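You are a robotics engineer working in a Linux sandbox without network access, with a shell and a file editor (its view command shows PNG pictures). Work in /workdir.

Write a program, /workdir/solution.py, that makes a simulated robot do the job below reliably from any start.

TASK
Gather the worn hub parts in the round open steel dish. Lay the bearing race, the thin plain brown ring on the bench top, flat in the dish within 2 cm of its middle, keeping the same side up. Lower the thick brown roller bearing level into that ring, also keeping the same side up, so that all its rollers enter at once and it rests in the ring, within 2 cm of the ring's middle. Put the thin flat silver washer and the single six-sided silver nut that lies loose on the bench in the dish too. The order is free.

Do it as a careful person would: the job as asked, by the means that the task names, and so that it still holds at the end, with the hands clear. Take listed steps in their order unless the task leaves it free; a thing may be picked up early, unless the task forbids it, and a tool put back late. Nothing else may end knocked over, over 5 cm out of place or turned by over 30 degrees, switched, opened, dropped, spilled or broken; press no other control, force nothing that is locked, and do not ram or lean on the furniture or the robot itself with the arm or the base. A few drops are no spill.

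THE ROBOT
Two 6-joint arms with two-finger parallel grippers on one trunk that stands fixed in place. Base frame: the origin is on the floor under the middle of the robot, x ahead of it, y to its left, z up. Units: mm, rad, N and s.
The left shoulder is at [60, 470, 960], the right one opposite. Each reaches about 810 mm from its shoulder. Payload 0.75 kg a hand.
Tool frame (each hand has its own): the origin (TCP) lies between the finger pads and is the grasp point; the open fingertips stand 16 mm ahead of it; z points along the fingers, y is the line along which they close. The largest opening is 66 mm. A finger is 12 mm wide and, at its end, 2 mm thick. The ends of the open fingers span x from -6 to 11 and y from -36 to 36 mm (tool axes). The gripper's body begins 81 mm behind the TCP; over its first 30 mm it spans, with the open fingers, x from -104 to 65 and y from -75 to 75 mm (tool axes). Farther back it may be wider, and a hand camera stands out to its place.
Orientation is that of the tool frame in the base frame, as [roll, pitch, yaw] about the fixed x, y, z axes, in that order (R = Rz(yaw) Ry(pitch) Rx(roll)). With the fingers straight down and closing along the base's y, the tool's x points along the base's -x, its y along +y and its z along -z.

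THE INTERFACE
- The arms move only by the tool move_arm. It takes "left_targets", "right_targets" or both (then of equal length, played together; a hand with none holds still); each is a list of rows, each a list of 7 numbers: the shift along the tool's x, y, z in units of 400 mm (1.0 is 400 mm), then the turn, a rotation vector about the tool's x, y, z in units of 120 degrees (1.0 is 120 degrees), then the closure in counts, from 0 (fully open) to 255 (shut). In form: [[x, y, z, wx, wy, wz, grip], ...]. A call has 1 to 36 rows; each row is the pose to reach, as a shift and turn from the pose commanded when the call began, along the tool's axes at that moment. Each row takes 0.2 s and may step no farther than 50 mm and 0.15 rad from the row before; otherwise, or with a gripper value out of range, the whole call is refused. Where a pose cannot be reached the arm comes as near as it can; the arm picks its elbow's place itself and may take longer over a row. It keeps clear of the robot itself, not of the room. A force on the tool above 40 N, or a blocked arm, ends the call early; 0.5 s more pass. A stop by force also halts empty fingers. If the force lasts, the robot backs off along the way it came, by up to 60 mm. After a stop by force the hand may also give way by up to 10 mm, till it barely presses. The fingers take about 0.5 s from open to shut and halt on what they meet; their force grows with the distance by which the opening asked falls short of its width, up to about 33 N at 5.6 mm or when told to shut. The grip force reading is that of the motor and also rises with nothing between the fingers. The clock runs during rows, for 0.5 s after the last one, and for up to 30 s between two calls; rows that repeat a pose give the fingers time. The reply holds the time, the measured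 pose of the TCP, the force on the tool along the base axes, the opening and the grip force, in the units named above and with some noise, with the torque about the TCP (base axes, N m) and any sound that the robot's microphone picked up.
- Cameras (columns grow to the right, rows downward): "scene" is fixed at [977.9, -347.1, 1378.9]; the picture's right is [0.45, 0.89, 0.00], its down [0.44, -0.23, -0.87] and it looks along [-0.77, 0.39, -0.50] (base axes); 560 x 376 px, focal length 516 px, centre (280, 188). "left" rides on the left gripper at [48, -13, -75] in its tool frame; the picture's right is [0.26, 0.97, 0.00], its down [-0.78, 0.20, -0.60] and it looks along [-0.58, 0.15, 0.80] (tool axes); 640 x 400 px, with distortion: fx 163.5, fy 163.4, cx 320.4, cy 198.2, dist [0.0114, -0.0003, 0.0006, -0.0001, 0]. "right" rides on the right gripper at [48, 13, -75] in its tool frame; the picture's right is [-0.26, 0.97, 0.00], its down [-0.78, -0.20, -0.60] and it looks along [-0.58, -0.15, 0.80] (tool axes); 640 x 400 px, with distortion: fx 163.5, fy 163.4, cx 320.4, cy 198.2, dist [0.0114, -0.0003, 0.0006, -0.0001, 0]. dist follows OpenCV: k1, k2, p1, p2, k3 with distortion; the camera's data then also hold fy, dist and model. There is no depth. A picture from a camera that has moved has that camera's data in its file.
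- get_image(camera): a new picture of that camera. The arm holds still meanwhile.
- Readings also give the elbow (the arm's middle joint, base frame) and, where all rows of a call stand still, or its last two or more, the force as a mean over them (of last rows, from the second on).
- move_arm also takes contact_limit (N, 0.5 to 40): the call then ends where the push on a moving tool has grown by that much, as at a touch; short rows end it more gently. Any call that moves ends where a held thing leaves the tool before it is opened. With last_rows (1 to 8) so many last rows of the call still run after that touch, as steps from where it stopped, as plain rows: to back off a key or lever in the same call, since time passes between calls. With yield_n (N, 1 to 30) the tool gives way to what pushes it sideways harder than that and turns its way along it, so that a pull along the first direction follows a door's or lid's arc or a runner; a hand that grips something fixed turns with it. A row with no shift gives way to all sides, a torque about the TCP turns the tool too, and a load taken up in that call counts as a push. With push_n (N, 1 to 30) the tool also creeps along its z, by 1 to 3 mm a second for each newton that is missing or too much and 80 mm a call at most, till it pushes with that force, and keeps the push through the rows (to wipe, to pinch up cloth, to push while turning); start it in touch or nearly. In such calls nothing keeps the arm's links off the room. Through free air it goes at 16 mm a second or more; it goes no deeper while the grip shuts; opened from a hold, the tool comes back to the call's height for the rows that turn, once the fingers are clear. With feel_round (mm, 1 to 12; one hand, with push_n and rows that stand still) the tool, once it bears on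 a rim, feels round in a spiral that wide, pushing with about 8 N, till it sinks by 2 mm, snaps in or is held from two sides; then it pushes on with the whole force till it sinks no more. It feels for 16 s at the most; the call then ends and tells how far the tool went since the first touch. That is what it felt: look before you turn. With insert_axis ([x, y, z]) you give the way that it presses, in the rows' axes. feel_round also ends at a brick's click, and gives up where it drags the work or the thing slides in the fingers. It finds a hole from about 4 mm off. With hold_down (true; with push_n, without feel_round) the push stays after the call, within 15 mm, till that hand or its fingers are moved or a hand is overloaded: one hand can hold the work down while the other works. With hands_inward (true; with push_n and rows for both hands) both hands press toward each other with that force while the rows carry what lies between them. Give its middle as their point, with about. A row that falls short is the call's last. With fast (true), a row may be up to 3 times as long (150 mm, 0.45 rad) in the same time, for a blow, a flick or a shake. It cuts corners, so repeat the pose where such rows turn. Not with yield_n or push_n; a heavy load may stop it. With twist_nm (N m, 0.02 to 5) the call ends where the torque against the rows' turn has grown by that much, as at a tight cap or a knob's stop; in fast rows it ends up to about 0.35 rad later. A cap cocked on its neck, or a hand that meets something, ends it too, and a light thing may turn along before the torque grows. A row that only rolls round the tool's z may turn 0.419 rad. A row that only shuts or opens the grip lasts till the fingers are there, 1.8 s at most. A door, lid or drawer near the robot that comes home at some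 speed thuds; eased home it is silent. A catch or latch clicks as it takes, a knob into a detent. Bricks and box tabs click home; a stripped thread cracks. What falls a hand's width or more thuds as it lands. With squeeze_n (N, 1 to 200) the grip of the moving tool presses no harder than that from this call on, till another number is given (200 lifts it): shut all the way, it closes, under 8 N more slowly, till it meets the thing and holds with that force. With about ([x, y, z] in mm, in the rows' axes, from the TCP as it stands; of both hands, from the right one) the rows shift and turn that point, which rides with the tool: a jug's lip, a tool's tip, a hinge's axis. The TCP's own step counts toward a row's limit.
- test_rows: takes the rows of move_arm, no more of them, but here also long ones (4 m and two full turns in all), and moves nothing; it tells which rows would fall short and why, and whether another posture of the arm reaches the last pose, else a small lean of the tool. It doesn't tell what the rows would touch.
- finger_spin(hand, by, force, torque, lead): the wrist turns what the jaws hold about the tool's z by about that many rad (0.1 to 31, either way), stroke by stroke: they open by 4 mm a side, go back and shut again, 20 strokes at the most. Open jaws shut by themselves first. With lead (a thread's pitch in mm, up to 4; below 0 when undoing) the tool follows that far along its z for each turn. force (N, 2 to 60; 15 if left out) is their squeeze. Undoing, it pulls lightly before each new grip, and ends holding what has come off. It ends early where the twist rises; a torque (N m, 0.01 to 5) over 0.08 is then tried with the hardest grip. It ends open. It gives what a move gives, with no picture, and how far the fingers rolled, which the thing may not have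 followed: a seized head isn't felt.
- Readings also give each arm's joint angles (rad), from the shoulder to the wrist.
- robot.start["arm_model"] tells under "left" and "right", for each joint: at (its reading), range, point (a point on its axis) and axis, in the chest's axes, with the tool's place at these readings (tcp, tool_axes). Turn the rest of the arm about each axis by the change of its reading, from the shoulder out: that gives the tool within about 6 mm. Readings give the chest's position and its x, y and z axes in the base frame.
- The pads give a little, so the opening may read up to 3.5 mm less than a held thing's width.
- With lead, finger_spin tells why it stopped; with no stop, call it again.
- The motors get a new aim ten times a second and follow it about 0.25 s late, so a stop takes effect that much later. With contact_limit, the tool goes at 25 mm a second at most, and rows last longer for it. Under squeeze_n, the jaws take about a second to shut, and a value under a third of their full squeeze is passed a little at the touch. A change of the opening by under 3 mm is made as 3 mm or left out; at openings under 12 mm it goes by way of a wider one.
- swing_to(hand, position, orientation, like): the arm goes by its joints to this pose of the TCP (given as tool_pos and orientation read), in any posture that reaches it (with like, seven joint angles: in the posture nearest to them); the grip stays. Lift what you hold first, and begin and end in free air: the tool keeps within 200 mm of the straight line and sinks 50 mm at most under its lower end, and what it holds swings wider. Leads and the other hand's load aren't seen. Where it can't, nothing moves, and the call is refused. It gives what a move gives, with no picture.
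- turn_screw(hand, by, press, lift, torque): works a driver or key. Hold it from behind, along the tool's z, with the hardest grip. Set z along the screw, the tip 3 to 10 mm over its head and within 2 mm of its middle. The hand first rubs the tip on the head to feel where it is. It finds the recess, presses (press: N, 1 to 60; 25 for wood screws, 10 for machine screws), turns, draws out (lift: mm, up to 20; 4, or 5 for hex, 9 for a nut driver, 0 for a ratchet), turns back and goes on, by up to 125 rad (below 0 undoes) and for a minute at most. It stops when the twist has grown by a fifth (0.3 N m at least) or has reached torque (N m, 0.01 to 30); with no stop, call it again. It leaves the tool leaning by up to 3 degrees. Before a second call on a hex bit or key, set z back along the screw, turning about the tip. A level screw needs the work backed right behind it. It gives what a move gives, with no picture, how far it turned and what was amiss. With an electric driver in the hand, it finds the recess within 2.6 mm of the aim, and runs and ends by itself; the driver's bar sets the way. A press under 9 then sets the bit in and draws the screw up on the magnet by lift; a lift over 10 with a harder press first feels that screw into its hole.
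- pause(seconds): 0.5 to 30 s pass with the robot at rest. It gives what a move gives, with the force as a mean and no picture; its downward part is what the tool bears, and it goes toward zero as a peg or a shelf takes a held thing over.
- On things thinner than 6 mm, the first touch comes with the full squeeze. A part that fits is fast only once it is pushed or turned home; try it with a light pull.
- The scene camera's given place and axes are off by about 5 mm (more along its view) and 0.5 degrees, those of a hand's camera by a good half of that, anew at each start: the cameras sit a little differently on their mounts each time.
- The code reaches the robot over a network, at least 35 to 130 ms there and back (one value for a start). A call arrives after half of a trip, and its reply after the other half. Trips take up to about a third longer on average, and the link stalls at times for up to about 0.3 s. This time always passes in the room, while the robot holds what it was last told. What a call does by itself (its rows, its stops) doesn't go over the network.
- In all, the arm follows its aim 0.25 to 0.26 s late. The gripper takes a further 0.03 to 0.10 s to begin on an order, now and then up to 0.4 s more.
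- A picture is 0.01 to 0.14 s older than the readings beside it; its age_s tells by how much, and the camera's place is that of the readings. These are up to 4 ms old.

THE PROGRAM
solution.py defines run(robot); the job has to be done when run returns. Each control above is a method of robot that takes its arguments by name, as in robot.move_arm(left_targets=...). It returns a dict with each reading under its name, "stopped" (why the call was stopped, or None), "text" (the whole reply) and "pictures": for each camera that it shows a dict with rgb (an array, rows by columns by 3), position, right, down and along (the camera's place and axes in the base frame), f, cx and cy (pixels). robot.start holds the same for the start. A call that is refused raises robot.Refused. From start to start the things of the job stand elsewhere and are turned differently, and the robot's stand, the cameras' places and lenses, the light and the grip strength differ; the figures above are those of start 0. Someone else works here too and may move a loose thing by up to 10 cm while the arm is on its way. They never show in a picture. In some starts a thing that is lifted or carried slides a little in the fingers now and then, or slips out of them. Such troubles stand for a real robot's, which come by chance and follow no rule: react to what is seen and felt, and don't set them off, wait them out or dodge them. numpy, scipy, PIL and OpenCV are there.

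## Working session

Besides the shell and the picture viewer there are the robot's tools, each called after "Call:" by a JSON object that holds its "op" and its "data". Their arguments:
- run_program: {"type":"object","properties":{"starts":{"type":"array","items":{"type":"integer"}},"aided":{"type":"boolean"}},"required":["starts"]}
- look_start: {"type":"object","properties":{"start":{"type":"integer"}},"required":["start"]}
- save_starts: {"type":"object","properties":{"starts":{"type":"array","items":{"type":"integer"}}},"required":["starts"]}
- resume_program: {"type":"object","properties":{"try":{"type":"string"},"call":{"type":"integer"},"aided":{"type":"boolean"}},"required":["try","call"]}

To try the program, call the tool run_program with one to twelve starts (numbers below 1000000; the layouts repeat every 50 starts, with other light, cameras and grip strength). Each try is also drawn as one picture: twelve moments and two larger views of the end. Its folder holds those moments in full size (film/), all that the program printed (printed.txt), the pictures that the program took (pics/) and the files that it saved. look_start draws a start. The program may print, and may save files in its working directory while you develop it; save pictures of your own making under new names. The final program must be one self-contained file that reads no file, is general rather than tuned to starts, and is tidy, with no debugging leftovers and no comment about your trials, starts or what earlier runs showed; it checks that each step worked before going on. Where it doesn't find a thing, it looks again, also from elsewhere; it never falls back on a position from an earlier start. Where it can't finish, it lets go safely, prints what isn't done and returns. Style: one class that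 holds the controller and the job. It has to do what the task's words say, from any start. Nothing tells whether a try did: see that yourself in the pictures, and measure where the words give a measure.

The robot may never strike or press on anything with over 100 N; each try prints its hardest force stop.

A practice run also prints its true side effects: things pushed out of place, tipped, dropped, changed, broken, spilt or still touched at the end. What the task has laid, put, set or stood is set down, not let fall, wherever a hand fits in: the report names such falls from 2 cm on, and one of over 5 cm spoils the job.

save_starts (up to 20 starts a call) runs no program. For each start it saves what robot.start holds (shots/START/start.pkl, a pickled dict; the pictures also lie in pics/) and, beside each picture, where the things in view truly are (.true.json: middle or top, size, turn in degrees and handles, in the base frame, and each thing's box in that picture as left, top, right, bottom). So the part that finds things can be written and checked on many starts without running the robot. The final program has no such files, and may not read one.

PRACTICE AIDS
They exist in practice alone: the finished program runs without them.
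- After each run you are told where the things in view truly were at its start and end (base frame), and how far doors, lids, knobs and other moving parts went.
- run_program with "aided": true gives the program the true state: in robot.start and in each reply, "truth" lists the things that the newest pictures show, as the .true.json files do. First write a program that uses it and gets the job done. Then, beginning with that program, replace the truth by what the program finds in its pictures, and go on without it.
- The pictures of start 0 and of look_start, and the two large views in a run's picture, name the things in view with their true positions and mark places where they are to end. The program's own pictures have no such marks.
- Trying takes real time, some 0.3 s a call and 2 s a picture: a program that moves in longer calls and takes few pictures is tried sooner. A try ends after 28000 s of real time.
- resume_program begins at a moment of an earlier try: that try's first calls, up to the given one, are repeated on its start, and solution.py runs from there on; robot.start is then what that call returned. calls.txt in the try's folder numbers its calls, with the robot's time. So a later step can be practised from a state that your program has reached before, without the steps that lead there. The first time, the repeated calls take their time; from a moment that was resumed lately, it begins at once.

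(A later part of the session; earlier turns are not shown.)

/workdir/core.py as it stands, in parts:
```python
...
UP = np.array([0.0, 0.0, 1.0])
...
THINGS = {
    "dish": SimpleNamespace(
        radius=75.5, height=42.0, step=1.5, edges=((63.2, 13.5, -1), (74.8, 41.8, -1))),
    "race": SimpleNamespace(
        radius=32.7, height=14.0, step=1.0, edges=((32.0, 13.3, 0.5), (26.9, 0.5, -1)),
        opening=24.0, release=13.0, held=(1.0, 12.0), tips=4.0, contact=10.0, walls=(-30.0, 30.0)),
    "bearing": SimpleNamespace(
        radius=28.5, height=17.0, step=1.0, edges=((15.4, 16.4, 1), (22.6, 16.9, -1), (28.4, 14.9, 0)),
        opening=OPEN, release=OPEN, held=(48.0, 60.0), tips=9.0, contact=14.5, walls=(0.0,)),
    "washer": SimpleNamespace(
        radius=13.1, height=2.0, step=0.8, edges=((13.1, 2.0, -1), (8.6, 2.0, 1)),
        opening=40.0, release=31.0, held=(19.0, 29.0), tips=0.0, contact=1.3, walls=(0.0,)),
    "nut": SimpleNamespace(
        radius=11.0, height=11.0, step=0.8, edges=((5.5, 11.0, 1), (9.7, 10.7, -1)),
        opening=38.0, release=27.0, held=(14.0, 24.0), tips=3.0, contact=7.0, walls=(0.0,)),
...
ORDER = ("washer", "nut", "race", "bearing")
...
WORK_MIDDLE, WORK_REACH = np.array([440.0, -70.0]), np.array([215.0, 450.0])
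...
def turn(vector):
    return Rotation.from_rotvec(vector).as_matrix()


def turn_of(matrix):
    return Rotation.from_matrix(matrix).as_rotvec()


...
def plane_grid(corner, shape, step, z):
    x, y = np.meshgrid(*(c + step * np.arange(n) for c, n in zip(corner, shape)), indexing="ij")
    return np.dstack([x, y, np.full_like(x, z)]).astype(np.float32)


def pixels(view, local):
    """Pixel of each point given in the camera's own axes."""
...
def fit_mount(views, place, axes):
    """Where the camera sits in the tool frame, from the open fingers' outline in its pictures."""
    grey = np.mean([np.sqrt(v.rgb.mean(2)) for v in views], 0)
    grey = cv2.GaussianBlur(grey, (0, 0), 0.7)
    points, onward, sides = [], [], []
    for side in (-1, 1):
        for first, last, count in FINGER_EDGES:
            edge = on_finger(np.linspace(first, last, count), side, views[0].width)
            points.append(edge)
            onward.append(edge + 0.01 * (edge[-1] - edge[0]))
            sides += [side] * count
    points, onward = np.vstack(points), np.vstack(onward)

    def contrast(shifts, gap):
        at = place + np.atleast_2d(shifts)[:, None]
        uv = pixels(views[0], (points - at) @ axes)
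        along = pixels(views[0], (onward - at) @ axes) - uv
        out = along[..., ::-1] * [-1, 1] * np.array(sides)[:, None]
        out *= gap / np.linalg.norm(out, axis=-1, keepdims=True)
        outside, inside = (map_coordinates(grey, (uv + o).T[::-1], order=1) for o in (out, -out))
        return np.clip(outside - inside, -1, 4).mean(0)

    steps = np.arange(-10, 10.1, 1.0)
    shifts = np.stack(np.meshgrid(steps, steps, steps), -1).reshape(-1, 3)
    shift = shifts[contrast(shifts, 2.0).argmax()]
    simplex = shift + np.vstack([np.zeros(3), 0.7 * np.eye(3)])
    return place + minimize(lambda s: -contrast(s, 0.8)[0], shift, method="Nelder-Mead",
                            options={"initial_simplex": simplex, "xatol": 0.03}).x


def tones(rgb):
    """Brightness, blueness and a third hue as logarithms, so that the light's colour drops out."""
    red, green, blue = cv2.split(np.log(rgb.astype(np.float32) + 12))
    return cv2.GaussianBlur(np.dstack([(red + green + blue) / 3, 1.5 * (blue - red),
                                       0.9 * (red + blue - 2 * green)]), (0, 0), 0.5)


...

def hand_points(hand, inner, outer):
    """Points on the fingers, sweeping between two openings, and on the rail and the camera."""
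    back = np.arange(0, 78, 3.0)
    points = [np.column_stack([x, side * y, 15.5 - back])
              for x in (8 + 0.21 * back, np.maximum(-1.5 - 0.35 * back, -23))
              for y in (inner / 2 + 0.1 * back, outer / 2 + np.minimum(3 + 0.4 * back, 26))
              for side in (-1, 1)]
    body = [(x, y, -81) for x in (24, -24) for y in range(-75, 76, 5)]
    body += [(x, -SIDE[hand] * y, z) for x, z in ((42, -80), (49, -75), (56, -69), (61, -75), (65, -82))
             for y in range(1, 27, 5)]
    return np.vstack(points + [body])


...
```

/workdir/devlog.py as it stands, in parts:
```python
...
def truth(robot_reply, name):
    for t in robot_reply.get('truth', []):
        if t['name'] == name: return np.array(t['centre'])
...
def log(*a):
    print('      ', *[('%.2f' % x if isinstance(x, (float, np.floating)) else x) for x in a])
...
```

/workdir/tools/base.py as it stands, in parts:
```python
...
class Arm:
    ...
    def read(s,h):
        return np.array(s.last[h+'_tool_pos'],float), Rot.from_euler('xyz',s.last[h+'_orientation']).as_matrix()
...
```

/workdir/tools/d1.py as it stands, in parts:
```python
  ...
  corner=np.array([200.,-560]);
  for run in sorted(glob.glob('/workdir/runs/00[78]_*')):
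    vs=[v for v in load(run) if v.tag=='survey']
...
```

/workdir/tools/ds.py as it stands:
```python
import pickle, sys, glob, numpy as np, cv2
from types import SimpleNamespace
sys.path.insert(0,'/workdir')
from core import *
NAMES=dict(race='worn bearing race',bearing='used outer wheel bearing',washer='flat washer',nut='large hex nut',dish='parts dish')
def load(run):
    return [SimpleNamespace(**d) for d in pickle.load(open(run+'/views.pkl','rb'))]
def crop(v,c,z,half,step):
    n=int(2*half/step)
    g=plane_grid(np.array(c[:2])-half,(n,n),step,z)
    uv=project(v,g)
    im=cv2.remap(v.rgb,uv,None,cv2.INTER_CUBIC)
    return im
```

View /workdir/view/a.png

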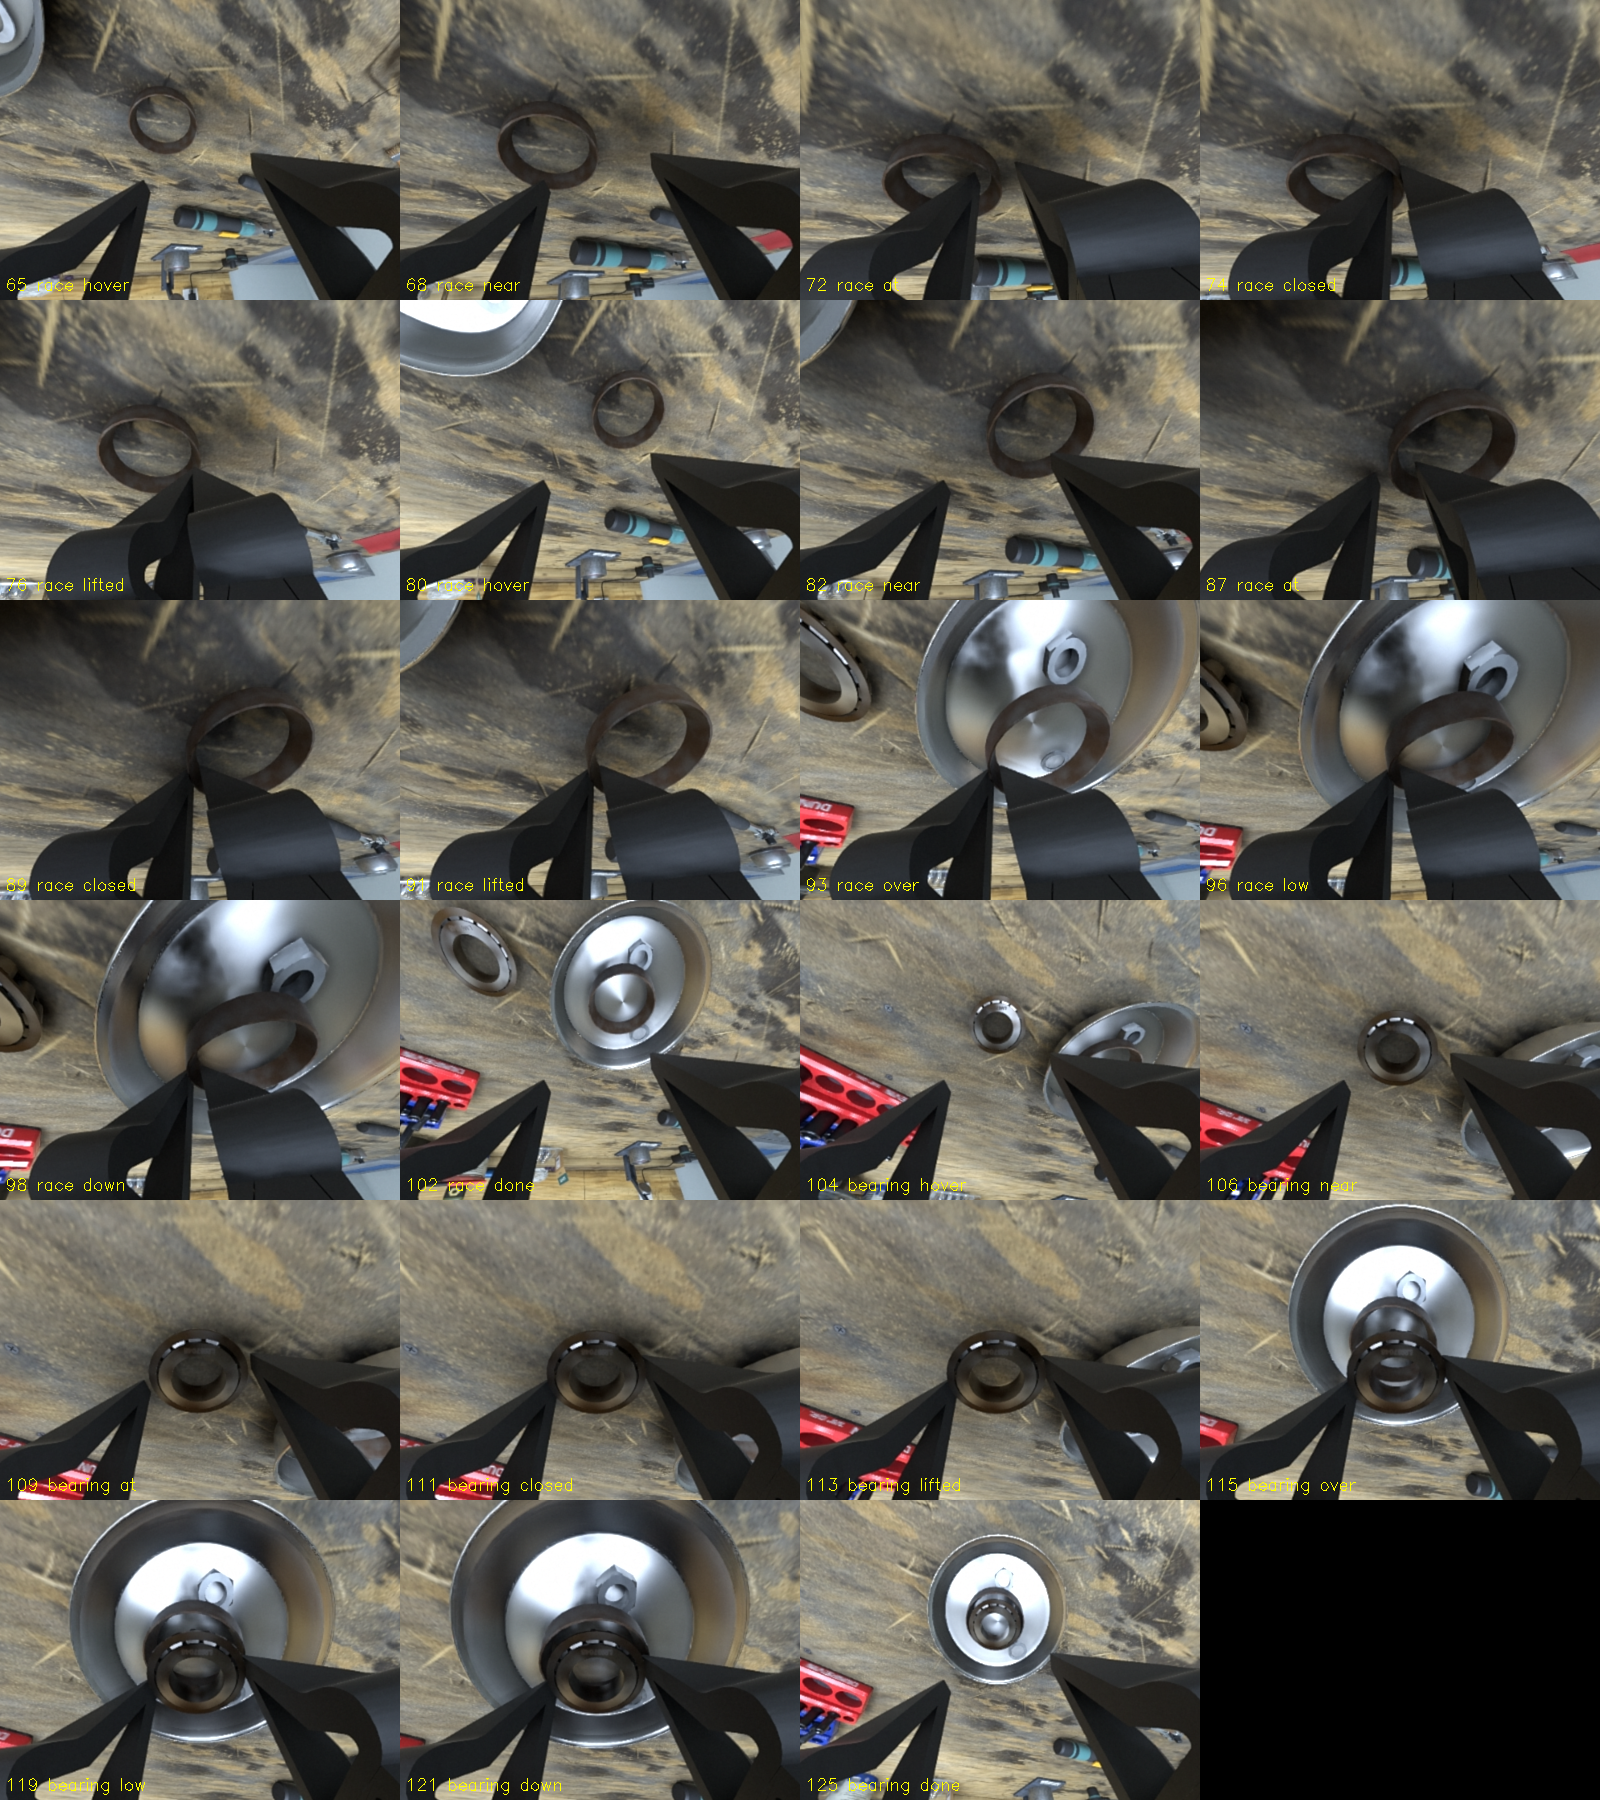

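View /workdir/view/b.png

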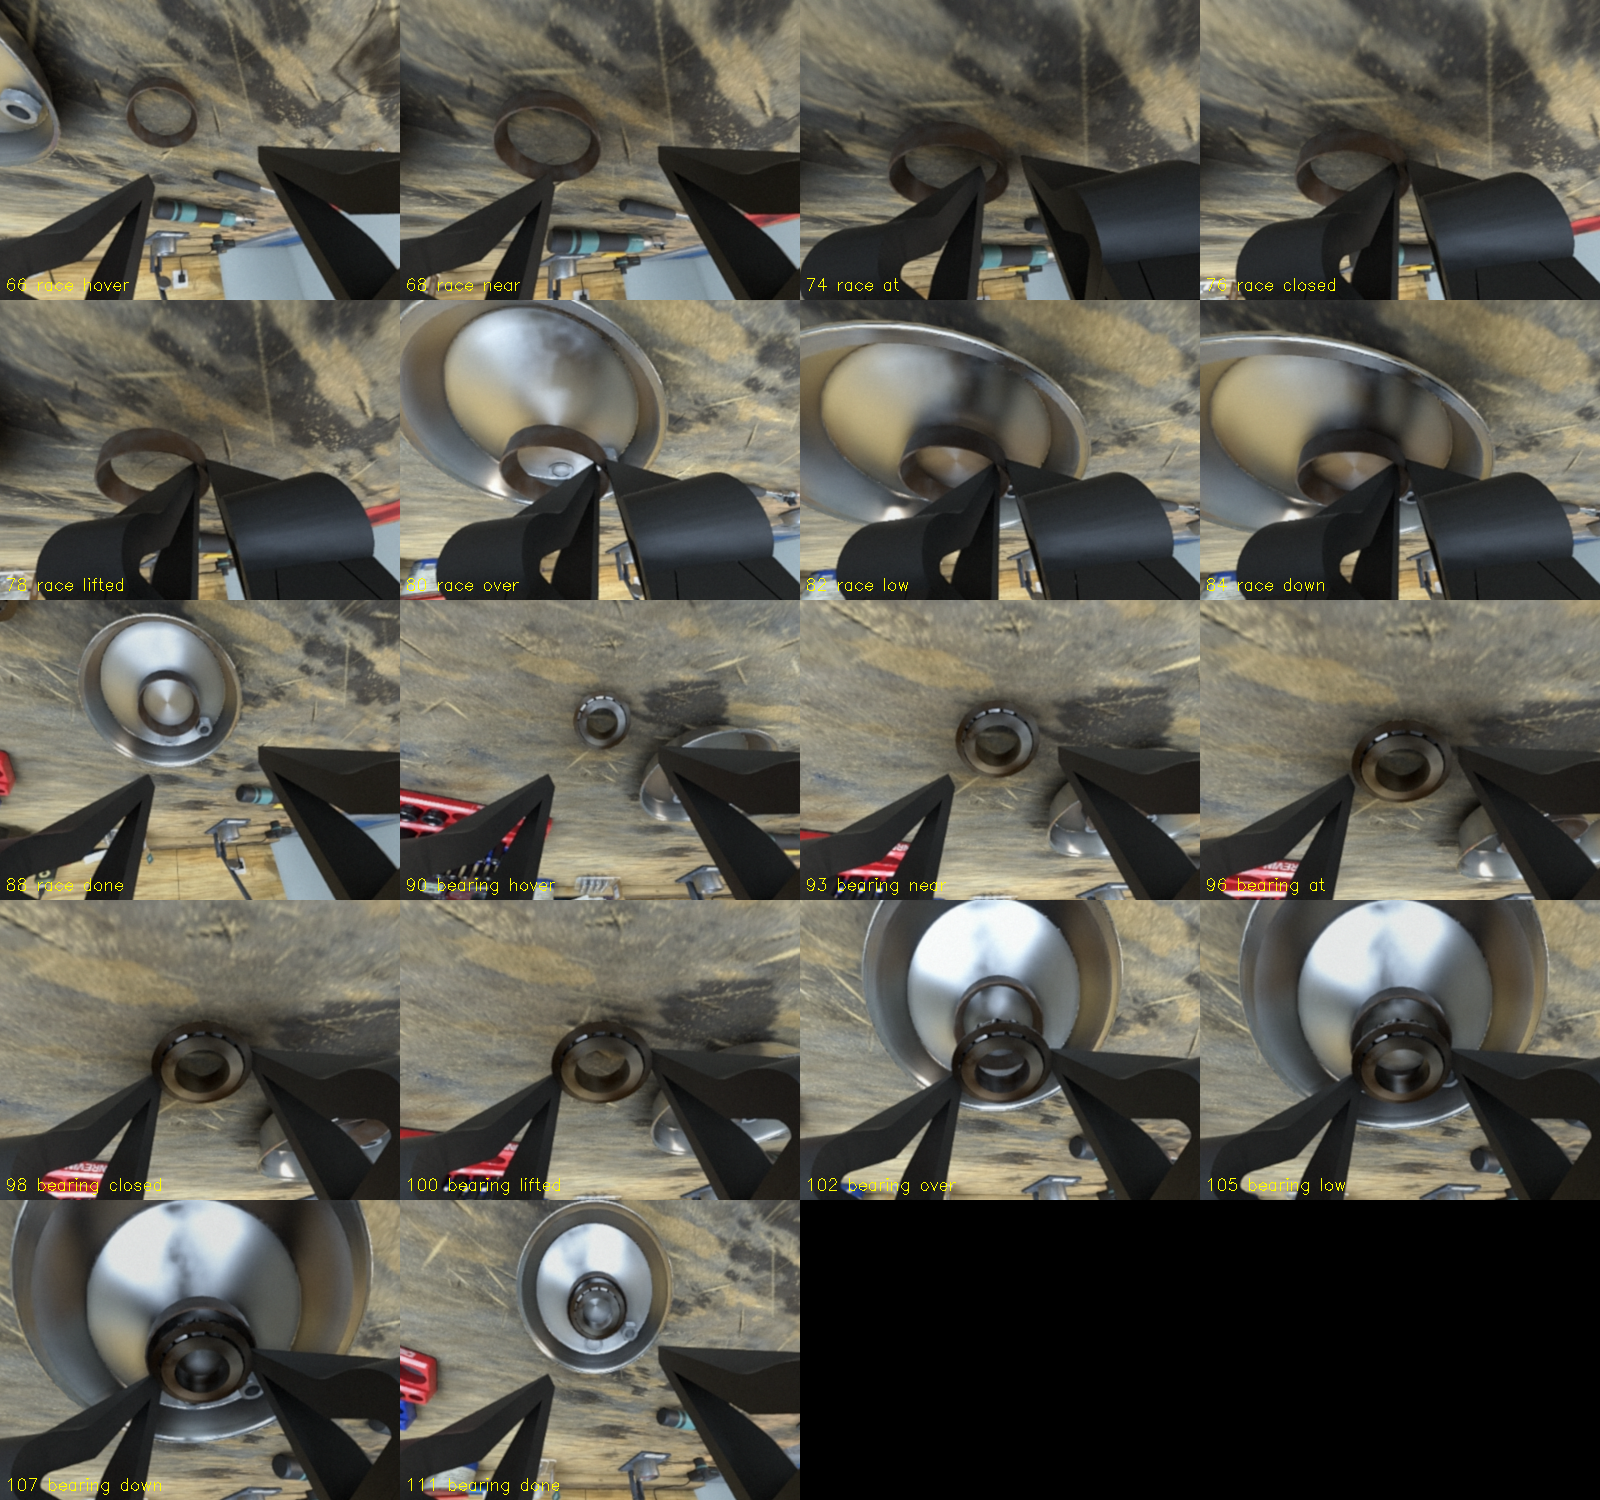

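```bash
cd /workdir && python3 - <<'EOF'
s=open('core.py').read()
a=s.index('def tones(rgb)'); b=s.index('def hand_points')
s=s[:a]+'''def edge_field(rgb):
    """For each pixel: the direction of its edge (as a doubled angle) and the way to more silver."""
    red, green, blue = cv2.split(np.log(rgb.astype(np.float32) + 12))
    tones = np.dstack([(red + green + blue) / 3, 1.5 * (blue - red), 0.9 * (red + blue - 2 * green)])
    tones = cv2.GaussianBlur(tones, (0, 0), BLUR)
    slope = (cv2.Sobel(tones, -1, 1, 0) + 1j * cv2.Sobel(tones, -1, 0, 1)) / 8
    energy = (np.abs(slope) ** 2).sum(2)
    scale = (energy + cv2.GaussianBlur(energy, (0, 0), 2)) / 2 + FLOOR ** 2
    fields = (slope ** 2).sum(2) / scale, slope[..., :2].sum(2) / np.sqrt(scale)
    return np.dstack(fields).astype(np.complex64).view(np.float32)

BLUR, FLOOR = 0.6, 0.008
def tilted(axis):
    """The least turn that takes the vertical to this axis."""
    hinge = np.cross(UP, axis)
    return turn(hinge / (np.linalg.norm(hinge) + 1e-12) * np.arctan2(np.linalg.norm(hinge), axis[2]))


def edge_score(thing, views, feet, tilt, silvery=0.4, count=48):
    """How well the views show the thing's round edges with its foot at each of these places."""
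    radii, heights, signs = np.array(thing.edges, np.float32).T[..., None]
    around = np.linspace(0, 2 * np.pi, count, endpoint=False)
    outline = np.dstack([radii * np.cos(around), radii * np.sin(around), heights + 0 * around]) @ tilt.T
    evidence, seen = np.zeros((2, len(feet)))
    for view in views:
        local = ((feet - view.p) @ view.R).astype(np.float32)
        inside = np.abs(pixels(view, local) / [view.cx, view.cy] - 1).max(1) < 1.3
        for some in np.array_split(np.flatnonzero(inside), len(feet) // 2000 + 1) if inside.any() else ():
            uv = pixels(view, local[some, None, None] + (outline @ view.R).astype(np.float32))
            spots = uv.view(np.complex64)[..., 0]
            outward = 1j * (np.roll(spots, -1, 2) - np.roll(spots, 1, 2))
            length = np.abs(outward) + 1e-6
            uv, inward = uv.reshape(len(some), -1, 2), np.conj(outward) / length
            field = cv2.remap(view.field, uv, None, cv2.INTER_LINEAR).view(np.complex64)
            lines, silver = np.moveaxis(field, 2, 0).reshape(2, *spots.shape)
            weight = np.minimum(length * count / (4 * np.pi * radii), 1)
            weight *= cv2.remap(view.mask, uv, None, cv2.INTER_NEAREST).reshape(spots.shape) > 0
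            agree = ((lines * inward + silvery * signs * silver) * inward).real
            evidence[some] += (agree * weight).mean((1, 2))
            seen[some] += weight.mean((1, 2))
    return evidence / (seen + 0.3)


'''+s[b:]
open('core.py','w').write(s)
EOF
cat > tools/d2.py <<'EOF'
from ds import *
import core,time
from scipy.ndimage import maximum_filter
np.set_printoptions(precision=1,suppress=True,linewidth=220)
core.BLUR=float(sys.argv[1]); core.FLOOR=float(sys.argv[2])
for run in sorted(glob.glob('/workdir/runs/00[78]_*'))[:4]:
    vs=[v for v in load(run) if v.tag=='survey']
    for v in vs: v.field=edge_field(v.rgb)
    t=time.time(); line=run[-6:]
    for name,th in THINGS.items():
        step=1.7 if th.radius<20 else 2.5
        g=plane_grid(WORK_MIDDLE-WORK_REACH,(2*WORK_REACH/step).astype(int),step,900.)
        S=edge_score(th,vs,g.reshape(-1,3),np.eye(3),count=16 if th.radius<20 else 24).reshape(g.shape[:2])
        c=np.array(vs[0].truth[NAMES[name]]['centre'][:2])
        pk=np.argwhere((S==maximum_filter(S,9))); pk=pk[np.argsort(-S[tuple(pk.T)])][:40]
        P=g[tuple(pk.T)]; d=np.linalg.norm(P[:,:2]-c,axis=1)
        k=np.argmax(d<9); far=np.argmax(d>9)
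        line+=' | %s %.2f %.2f %s'%(name,S[tuple(pk[k])],S[tuple(pk[far])],P[far,:2])
    print(line,'%.1f'%(time.time()-t))
EOF
cd tools; python3 d2.py 0.6 0.008
```

```text
start4 | dish 0.87 0.36 [ 582.5 -480. ] | race 1.00 0.43 [ 535. -250.] | bearing 0.88 0.44 [ 590. -520.] | washer 1.31 0.55 [641.5 256.9] | nut 1.29 0.56 [ 391.6 -509.8] 6.1
start0 | dish 1.01 0.43 [ 605.  -507.5] | race 1.04 0.50 [ 650. -430.] | bearing 1.01 0.55 [ 650. -370.] | washer 1.47 0.52 [ 629.6 -384. ] | nut 1.42 0.56 [ 638.1 -499.6] 6.8
start1 | dish 1.02 0.39 [ 580. -510.] | race 1.10 0.45 [642.5 210. ] | bearing 0.81 0.49 [ 652.5 -470. ] | washer 1.46 0.54 [367.8 115.8] | nut 1.22 0.52 [ 639.8 -469. ] 4.6
start2 | dish 1.17 0.41 [630. 280.] | race 0.98 0.54 [645.  247.5] | bearing 0.78 0.49 [ 615.  -437.5] | washer 1.41 0.60 [ 610.9 -492.8] | nut 1.23 0.64 [ 624.5 -401. ] 4.6
```

```bash
cd /workdir/tools && cat > d3.py <<'EOF'
from ds import *
import core,time
np.set_printoptions(precision=1,suppress=True,linewidth=220)
core.BLUR=float(sys.argv[1]); core.FLOOR=float(sys.argv[2]); SIL=float(sys.argv[3])
def fit(th,views,foot,tilt,sil,zfree=True):
    top=foot+tilt[:,2]*th.height
    def pose(x):
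        t=turn(np.r_[x[3:]/th.radius,0])@tilt
        return top+x[:3]-t[:,2]*th.height,t
    def cost(x):
        f,t=pose(x); return -edge_score(th,views,f[None],t,sil)[0]+0.001*(x**2).sum()
    r=minimize(cost,np.zeros(5),method='Nelder-Mead',options=dict(initial_simplex=np.vstack([np.zeros(5),np.eye(5)]),xatol=.05,fatol=1e-3))
    return (*pose(r.x),-r.fun)
for name in ORDER:
  for run in sorted(glob.glob('/workdir/runs/009*')):
    th=THINGS[name]; ref=None
    for v in load(run):
        if not v.tag.startswith(name) or v.tag.split()[1] in('hover','done'): continue
        v.field=edge_field(v.rgb)
        place,axes=v.mounts[v.camera]; R=v.R@axes.T; p=v.p-R@place
        if v.tag.split()[1] in('near','at'):
            f,t,s=fit(th,[v],v.places[name],np.eye(3),SIL); print(run[-6:],v.tag,'%.2f'%s,f-v.places[name],np.degrees(turn_of(t))[:2]); continue
        if 'closed' in v.tag: ref=R.T@(v.places[name]-p),R.T@UP
        f0=p+R@ref[0]; t0=tilted(R@ref[1])
        a=np.arange(-4,4.1,1); g=np.stack(np.meshgrid(a,a,a),-1).reshape(-1,3)+f0
        S=edge_score(th,[v],g,t0,SIL,24); f,t,s=fit(th,[v],g[S.argmax()],t0,SIL)
        print(run[-6:],v.tag,'%.2f'%s,'shift',R.T@(f-f0),'tilt',np.degrees(R.T@np.cross(t0[:,2],t[:,2])))
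EOF
python3 d3.py 0.6 0.008 0.0
```

```text
start1 washer near 1.02 [-0.1 -0.   0.3] [ 0.2 -0.2]
start1 washer at 1.01 [-0.1 -0.1  0.2] [0.4 0.3]
start1 washer closed 0.92 shift [ 0.9 -0.  -1.9] tilt [-1.7  0.3  0.2]
start1 washer lifted 0.87 shift [ 1.2  0.1 -2.1] tilt [-1.2  0.6  0.1]
start1 washer over 0.68 shift [ 0.4  0.3 -2. ] tilt [-0.   1.6  0. ]
start1 washer low 0.82 shift [ 0.3  0.  -1.3] tilt [-0.1 -0.6  0. ]
start1 washer down 0.68 shift [-0.9 -0.4  1.3] tilt [ 1.   9.6 -0.1]
start2 washer near 0.98 [-0.  0. -0.] [ 0.2 -0.5]
start2 washer at 0.97 [-0.1 -0.1  0. ] [-0.1 -1.1]
start2 washer closed 0.90 shift [-0.2 -3.4 -1.8] tilt [-0.7 -0.2  0.1]
start2 washer lifted 0.83 shift [-0.2 -3.3 -1.7] tilt [ 0.8  0.8 -0.1]
start2 washer over 0.70 shift [-0.  -3.4 -1.8] tilt [ 0.7  2.2 -0.1]
start2 washer low 0.82 shift [-0.3 -3.6 -1.8] tilt [-0.1  0.2  0. ]
start2 washer down 0.73 shift [-1.6 -3.8  1.6] tilt [ 0.1  7.1 -0. ]
start9 washer near 0.98 [-0.1 -0.1  0.3] [ 0.1 -0.4]
start9 washer at 0.96 [-0.1 -0.1  0.1] [1.4 0.2]
start9 washer closed 0.89 shift [-0.8  1.3 -1.7] tilt [ 0.8  0.2 -0.1]
start9 washer lifted 0.80 shift [-1.6  1.1  0.1] tilt [-0.2 -0.1  0. ]
start9 washer over 0.56 shift [-1.9  1.1 -1. ] tilt [-0.6 -0.9  0.1]
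start9 washer low 0.69 shift [-0.7  1.1 -1.5] tilt [ 3.  -1.  -0.3]
start9 washer down 0.53 shift [ 0.4  1.6 -4.3] tilt [ 0.1 -1.8 -0. ]
start1 nut near 0.86 [ 0.5  0.4 -0.2] [ 2.  -1.7]
start1 nut at 0.82 [ 0.6  0.8 -0.5] [ 1.6 -1.4]
start1 nut closed 0.81 shift [ 1.4  2.8 -3. ] tilt [ 0.3  0.7 -0.2]
start1 nut lifted 0.82 shift [ 0.5  2.7 -1.5] tilt [-0.3 -0.5  0.2]
start1 nut over 0.71 shift [-0.9  2.7  1.4] tilt [-2.  -0.1  1. ]
start1 nut low 0.74 shift [ 1.2  3.3 -2.6] tilt [-2.7  0.2  1.4]
start1 nut down 0.77 shift [-1.2  2.5  1.8] tilt [-0.9 -0.7  0.4]
start2 nut near 0.88 [0.1 0.3 0. ] [ 1.8 -1. ]
start2 nut at 0.82 [ 0.7  0.4 -0.3] [ 1.1 -1.7]
start2 nut closed 0.82 shift [ 0.6  0.6 -0.9] tilt [-0.2  0.3  0.1]
start2 nut lifted 0.86 shift [ 0.6  0.7 -1. ] tilt [-0.2  0.4  0.1]
start2 nut over 0.79 shift [ 1.7  1.2 -3. ] tilt [-1.2  1.   0.6]
start2 nut low 0.85 shift [ 1.8  1.1 -3. ] tilt [-0.8  1.8  0.4]
start2 nut down 0.86 shift [-0.   0.7  0.2] tilt [-0.5  0.3  0.2]
start9 nut near 0.95 [ 0.1  0.3 -0.1] [ 1.7 -0.9]
start9 nut at 0.88 [ 0.2  0.2 -0.1] [ 0.3 -0.1]
start9 nut closed 0.77 shift [ 0.7  0.1 -2.6] tilt [-1.   1.1  0.4]
start9 nut lifted 0.79 shift [ 0.5  0.1 -2.2] tilt [-1.4  0.1  0.5]
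start9 nut over 0.15 shift [6.3 1.2 3.6] tilt [ 8.5  5.  -3.1]
start9 nut low 0.12 shift [ 2.8 -0.9  2.5] tilt [-0.4  1.8  0.2]
start9 nut down 0.03 shift [2.9 0.1 0.1] tilt [-1.7 -0.5  0.6]
start1 race near 0.81 [-0.5 -0.2  0.4] [-0.2  0.9]
start1 race at 0.61 [-0.1 -0.1  0.3] [0.4 0.2]
start1 race closed 0.55 shift [-3.6 -0.3 -0.7] tilt [-0.7  0.5  0.3]
start1 race lifted 0.63 shift [-3.4 -0.8  0.5] tilt [-0.7  0.8  0.3]
start1 race over 0.51 shift [-0.5  3.9  1.7] tilt [-2.4  1.1  1.2]
start1 race low 0.44 shift [-0.4  4.7 -0.5] tilt [-1.1  1.1  0.6]
start1 race down 0.46 shift [-4.4 -0.7  1.2] tilt [-1.3 -0.   0.7]
start2 race near 0.73 [ 0.4  0.2 -0.4] [ 1.7 -0.2]
start2 race at 0.73 [ 0.4  0.5 -0.1] [-0.1  0.4]
start2 race closed 0.62 shift [ 0.6  1.  -0.4] tilt [-0.4  0.7  0.1]
start2 race lifted 0.59 shift [2.2 2.8 1. ] tilt [-3.2  2.3  0.7]
start2 race over 0.59 shift [2.1 2.1 1.8] tilt [-2.3 -2.   0.5]
start2 race low 0.55 shift [ 1.1 -0.1  4.8] tilt [-2.6  0.5  0.6]
start2 race down 0.64 shift [1.  0.8 0.3] tilt [-1.   0.   0.2]
start9 race near 0.83 [ 0.8  0.  -0.3] [-0.1  0.9]
start9 race at 0.64 [-0.1  0.   0.2] [-0.2  1.1]
start9 race closed 0.57 shift [-1.4 -0.6  1.8] tilt [ 0.4  0.4 -0.1]
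start9 race lifted 0.22 shift [ 1.  -4.9  6.8] tilt [-0.3  0.5  0.1]
start9 race near 0.88 [-0.3 -0.5  0.1] [-1.1  0.4]
start9 race at 0.77 [-0.1 -0.  -0. ] [-0.7  0.2]
start9 race closed 0.71 shift [-0.  -0.8 -0.6] tilt [ 1.2  0.7 -0.4]
start9 race lifted 0.68 shift [ 0.5 -0.8  1.5] tilt [ 3.2  0.3 -1.2]
start9 race over 0.72 shift [ 0.7 -1.2  0.9] tilt [ 3.9  0.1 -1.4]
start9 race low 0.41 shift [5.4 0.1 1.6] tilt [-2.2  2.   0.8]
start9 race down 0.40 shift [ 4.5 -0.5  1.9] tilt [-0.5 -0.2  0.2]
start1 bearing near 0.82 [-0.4 -0.3  0.8] [-1.2 -0.9]
start1 bearing at 0.84 [-0.5 -0.3  0.7] [-0.3 -0.7]
start1 bearing closed 0.85 shift [ 0.7 -0.4 -1.3] tilt [ 0.1 -0.2 -0. ]
start1 bearing lifted 0.82 shift [ 0.6 -0.4 -1.1] tilt [ 0.4 -0.  -0.1]
start1 bearing over 0.74 shift [ 0.2 -0.4 -0.6] tilt [ 0.4  0.1 -0.1]
start1 bearing low 0.73 shift [ 0.8 -0.4 -1.4] tilt [ 0.8  0.4 -0.2]
start1 bearing down 0.79 shift [ 1.  -0.3 -1.7] tilt [ 0.1  0.7 -0. ]
start2 bearing near 0.84 [ 0.2  0.  -0.1] [ 0.5 -0.7]
start2 bearing at 0.87 [-0.1 -0.1  0.1] [ 0.2 -0.3]
start2 bearing closed 0.86 shift [-0.1  0.  -0.3] tilt [-0.6 -0.4  0.1]
start2 bearing lifted 0.85 shift [-0.4 -0.   0.1] tilt [-0.3 -1.1  0.1]
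start2 bearing over 0.76 shift [-0.3  0.  -0.1] tilt [ 0.2 -0.5 -0. ]
start2 bearing low 0.71 shift [ 0.7  0.  -1.1] tilt [ 0.2  0.3 -0.1]
start2 bearing down 0.77 shift [ 0.2  0.  -0.7] tilt [ 0.3 -0.1 -0.1]
start9 bearing near 0.86 [0.1 0.  0.1] [ 0.2 -0.4]
start9 bearing at 0.81 [-0.1  0.   0.2] [ 0.4 -0.2]
start9 bearing closed 0.75 shift [ 0.2 -0.9 -0.5] tilt [-0.4  0.   0. ]
start9 bearing lifted 0.81 shift [ 0.3 -0.9 -0.5] tilt [ 0.3  0.2 -0. ]
start9 bearing over 0.68 shift [ 0.  -0.9 -0.3] tilt [-0.3 -0.5  0. ]
start9 bearing low 0.74 shift [ 0.5 -1.  -0.8] tilt [ 0.9  0.1 -0.1]
start9 bearing down 0.78 shift [ 0.3 -0.9 -0.4] tilt [ 0.1 -0.2 -0. ]
```

```bash
cd /workdir && python3 - <<'EOF'
s=open('core.py').read()
s=s.replace("edges=((63.2, 13.5, -1), (74.8, 41.8, -1))","edges=((63.2, 13.5, -1, -70), (74.8, 41.8, -1, 0))")
s=s.replace("edges=((32.0, 13.3, 0.5), (26.9, 0.5, -1))","edges=((32.0, 13.6, 0.5, 0), (26.9, 0.3, -1, -70), (32.6, 0.0, 1, 90))")
s=s.replace("edges=((15.4, 16.4, 1), (22.6, 16.9, -1), (28.4, 14.9, 0))","edges=((15.4, 16.4, 1, 0), (22.6, 16.9, -1, 0), (28.4, 14.9, 0, 0))")
s=s.replace("edges=((13.1, 2.0, -1), (8.6, 2.0, 1))","edges=((13.1, 2.0, -1, 0), (8.6, 2.0, 1, 0))")
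s=s.replace("edges=((5.5, 11.0, 1), (9.7, 10.7, -1))","edges=((5.5, 11.0, 1, 0), (9.7, 10.7, -1, 0))")
a=s.index('def edge_score'); b=s.index('def hand_points')
s=s[:a]+'''def edge_score(thing, views, feet, tilt, silvery=0.4, count=48):
    """How well the views show the thing's round edges with its foot at each of these places."""
    radii, heights, signs, slants = np.array(thing.edges, np.float32).T[..., None]
    around = np.linspace(0, 2 * np.pi, count, endpoint=False)
    outline, faces = (np.dstack([r * np.cos(around), r * np.sin(around), z + 0 * around]) @ tilt.T
                      for r, z in ((radii, heights), (np.sin(slants), np.cos(slants))))
    evidence, seen = np.zeros((2, len(feet)))
    for view in views:
        local = ((feet - view.p) @ view.R).astype(np.float32)
        inside = np.flatnonzero(np.abs(pixels(view, local) / [view.cx, view.cy] - 1).max(1) < 1.3)
        for first in range(0, len(inside), 2000):
            some = inside[first:first + 2000]
            points = local[some, None, None] + (outline @ view.R).astype(np.float32)
            uv = pixels(view, points).reshape(len(some), -1, 2)
            spots = uv.view(np.complex64).reshape(points.shape[:3])
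            outward = 1j * (np.roll(spots, -1, 2) - np.roll(spots, 1, 2))
            length = np.abs(outward) + 1e-6
            field = cv2.remap(view.field, uv, None, cv2.INTER_LINEAR).view(np.complex64)
            lines, silver = np.moveaxis(field, 2, 0).reshape(2, *spots.shape)
            weight = np.minimum(length * count / (4 * np.pi * radii), 1)
            weight *= cv2.remap(view.mask, uv, None, cv2.INTER_NEAREST).reshape(spots.shape) > 0
            weight *= np.einsum("neki,eki->nek", points, (faces @ view.R).astype(np.float32)) < 0
            undo = np.conj(outward) / length
            agree = ((lines * undo + silvery * signs * silver) * undo).real
            evidence[some] += (agree * weight).mean((1, 2))
            seen[some] += weight.mean((1, 2))
    return evidence / (seen + 0.2)


'''+s[b:]
s=s.replace("-70)","-1.2)").replace("1, 90)","1, 1.57)")
open('core.py','w').write(s)
EOF
cd tools; python3 d3.py 0.6 0.008 0.0 | grep race; cat > d4.py <<'EOF'
from ds import *
import core,time
from scipy.ndimage import maximum_filter
np.set_printoptions(precision=1,suppress=True,linewidth=220)
T={'009_start1':dict(washer=(564.9,-133.9),nut=(531.3,-97.6),race=(519.4,-144.3),bearing=(519.4,-144.3)),'009_start2':dict(washer=(501.4,-35.3),nut=(518.8,-66),race=(464.3,-74.5),bearing=(464.3,-74.5)),'009_start9':dict(washer=(450.6,-141),nut=(384.5,-192))}
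for run in T:
  vs=load('/workdir/runs/'+run)
  for name in T[run]:
    th=THINGS[name]
    for v in vs:
        if 'done' not in v.tag or ORDER.index(v.tag.split()[0])<ORDER.index(name): continue
        line='%s %s in %s'%(run[-6:],name,v.tag)
        for blur,floor,sil in((0.6,0.008,0.4),(0.6,0.008,0),(0.4,0.008,0),(0.6,0.003,0),(1.0,0.004,0)):
            core.BLUR,core.FLOOR=blur,floor; v.field=edge_field(v.rgb)
            d=v.places['dish']; g=plane_grid(d[:2]-52,(104,104),1.,917.5 if name=='bearing' else 914.)
            S=edge_score(th,[v],g.reshape(-1,3),np.eye(3),sil,32).reshape(g.shape[:2])
            S[np.linalg.norm(g[...,:2]-d[:2],axis=2)>65-th.radius]=0
            near=np.linalg.norm(g[...,:2]-T[run][name],axis=2)
            line+=' | %.2f %.2f'%(S[near<2.5].max(),S[near>7].max())
        print(line)
EOF
python3 d4.py
```

```text
start1 race near 0.82 [-0.7 -0.2  0.4] [-0.1  0.4]
start1 race at 0.65 [-1.1 -0.3  0.1] [ 0.  -0.9]
start1 race closed 0.63 shift [-3.5 -0.2 -0.7] tilt [-0.5  0.2  0.2]
start1 race lifted 0.74 shift [-3.5 -1.8  2. ] tilt [-0.3  0.4  0.2]
start1 race over 0.65 shift [-2.9  1.2  3.2] tilt [-6.8 -1.3  3.4]
start1 race low 0.48 shift [-2.1  0.6  5.1] tilt [-0.5 -0.4  0.2]
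start1 race down 0.62 shift [-4.  -1.2  1.5] tilt [-1.5 -0.7  0.7]
start2 race near 0.76 [ 0.9  0.6 -1.2] [ 1.7 -1. ]
start2 race at 0.75 [-0.4  0.  -0.1] [-1.1  1.3]
start2 race closed 0.70 shift [ 1.   1.5 -0.9] tilt [ 0.2  1.2 -0. ]
start2 race lifted 0.71 shift [1.7 1.6 2.4] tilt [-2.9  1.3  0.7]
start2 race over 0.81 shift [1.7 1.4 2.6] tilt [-3.9  1.   0.9]
start2 race low 0.71 shift [1.6 1.3 3. ] tilt [-3.5  0.9  0.8]
start2 race down 0.74 shift [ 1.7  1.7 -0.4] tilt [-0.1  1.   0. ]
start9 race near 0.88 [ 0.1  0.2 -0.3] [-1.  -1.2]
start9 race at 0.72 [-0.7 -0.2  0.2] [-0.6  1. ]
start9 race closed 0.67 shift [ 0.2  1.5 -0.7] tilt [ 0.   1.9 -0. ]
start9 race lifted 0.36 shift [4.8 1.7 3.8] tilt [-0.1  0.5  0. ]
start9 race near 0.89 [-0.4 -0.7  0.3] [-0.7  0.7]
start9 race at 0.82 [-0.4 -0.7  0.3] [-0.9  0.5]
start9 race closed 0.78 shift [ 0.5 -0.9 -1. ] tilt [ 0.6  1.1 -0.2]
start9 race lifted 0.77 shift [ 1.  -1.3  0.4] tilt [ 3.6  0.5 -1.3]
start9 race over 0.81 shift [ 0.9 -1.3  0.7] tilt [ 3.9  0.  -1.5]
start9 race low 0.33 shift [-5.  -0.2 -1. ] tilt [ 0.3  0.3 -0.1]
start9 race down 0.38 shift [-0.6 -0.4 -4.5] tilt [ 0.5  2.  -0.2]
start1 washer in washer done | 0.47 0.44 | 0.65 0.47 | 0.67 0.46 | 0.66 0.49 | 0.62 0.50
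start1 washer in nut done | 0.65 0.50 | 0.50 0.47 | 0.51 0.44 | 0.52 0.47 | 0.52 0.51
start1 washer in race done | 0.21 0.49 | 0.19 0.42 | 0.19 0.40 | 0.19 0.42 | 0.18 0.45
start1 washer in bearing done | 0.32 0.57 | 0.32 0.40 | 0.32 0.40 | 0.33 0.41 | 0.32 0.42
start1 nut in nut done | 0.91 0.50 | 0.70 0.46 | 0.69 0.44 | 0.70 0.48 | 0.70 0.52
start1 nut in race done | 0.86 0.47 | 0.67 0.40 | 0.68 0.39 | 0.67 0.41 | 0.64 0.42
start1 nut in bearing done | 0.71 0.44 | 0.58 0.45 | 0.59 0.43 | 0.58 0.46 | 0.55 0.49
start1 race in race done | 1.11 0.52 | 0.88 0.41 | 0.89 0.40 | 0.89 0.42 | 0.86 0.44
start1 race in bearing done | 0.99 0.52 | 0.75 0.43 | 0.76 0.42 | 0.76 0.43 | 0.73 0.43
start1 bearing in bearing done | 0.52 0.42 | 0.52 0.42 | 0.55 0.42 | 0.52 0.42 | 0.47 0.42
start2 washer in washer done | 0.50 0.42 | 0.76 0.36 | 0.77 0.35 | 0.77 0.38 | 0.77 0.40
start2 washer in nut done | 0.47 0.56 | 0.56 0.53 | 0.58 0.52 | 0.59 0.56 | 0.55 0.58
start2 washer in race done | 0.38 0.52 | 0.55 0.41 | 0.56 0.40 | 0.56 0.43 | 0.52 0.43
start2 washer in bearing done | 0.40 0.51 | 0.59 0.44 | 0.60 0.43 | 0.60 0.46 | 0.54 0.46
start2 nut in nut done | 0.95 0.46 | 0.74 0.48 | 0.75 0.48 | 0.74 0.53 | 0.71 0.56
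start2 nut in race done | 0.86 0.51 | 0.65 0.47 | 0.67 0.47 | 0.66 0.48 | 0.63 0.49
start2 nut in bearing done | 0.84 0.41 | 0.63 0.47 | 0.65 0.46 | 0.64 0.47 | 0.59 0.49
start2 race in race done | 1.24 0.47 | 0.94 0.42 | 0.94 0.40 | 0.94 0.43 | 0.92 0.46
start2 race in bearing done | 0.97 0.59 | 0.72 0.47 | 0.71 0.45 | 0.72 0.47 | 0.72 0.48
start2 bearing in bearing done | 0.55 0.39 | 0.55 0.39 | 0.54 0.38 | 0.55 0.39 | 0.54 0.40
start9 washer in washer done | 0.73 0.44 | 0.83 0.35 | 0.83 0.35 | 0.83 0.40 | 0.81 0.39
start9 washer in nut done | 0.63 0.49 | 0.84 0.42 | 0.84 0.39 | 0.86 0.44 | 0.84 0.47
start9 washer in race done | 0.49 0.43 | 0.48 0.45 | 0.48 0.45 | 0.48 0.46 | 0.46 0.49
start9 washer in bearing done | 0.45 0.56 | 0.49 0.47 | 0.52 0.46 | 0.50 0.47 | 0.46 0.48
start9 nut in nut done | 0.24 0.52 | 0.22 0.57 | 0.21 0.54 | 0.23 0.58 | 0.23 0.61
start9 nut in race done | 0.74 0.58 | 0.55 0.52 | 0.56 0.50 | 0.55 0.52 | 0.53 0.54
start9 nut in bearing done | 0.51 0.50 | 0.41 0.41 | 0.38 0.41 | 0.42 0.41 | 0.47 0.41
```

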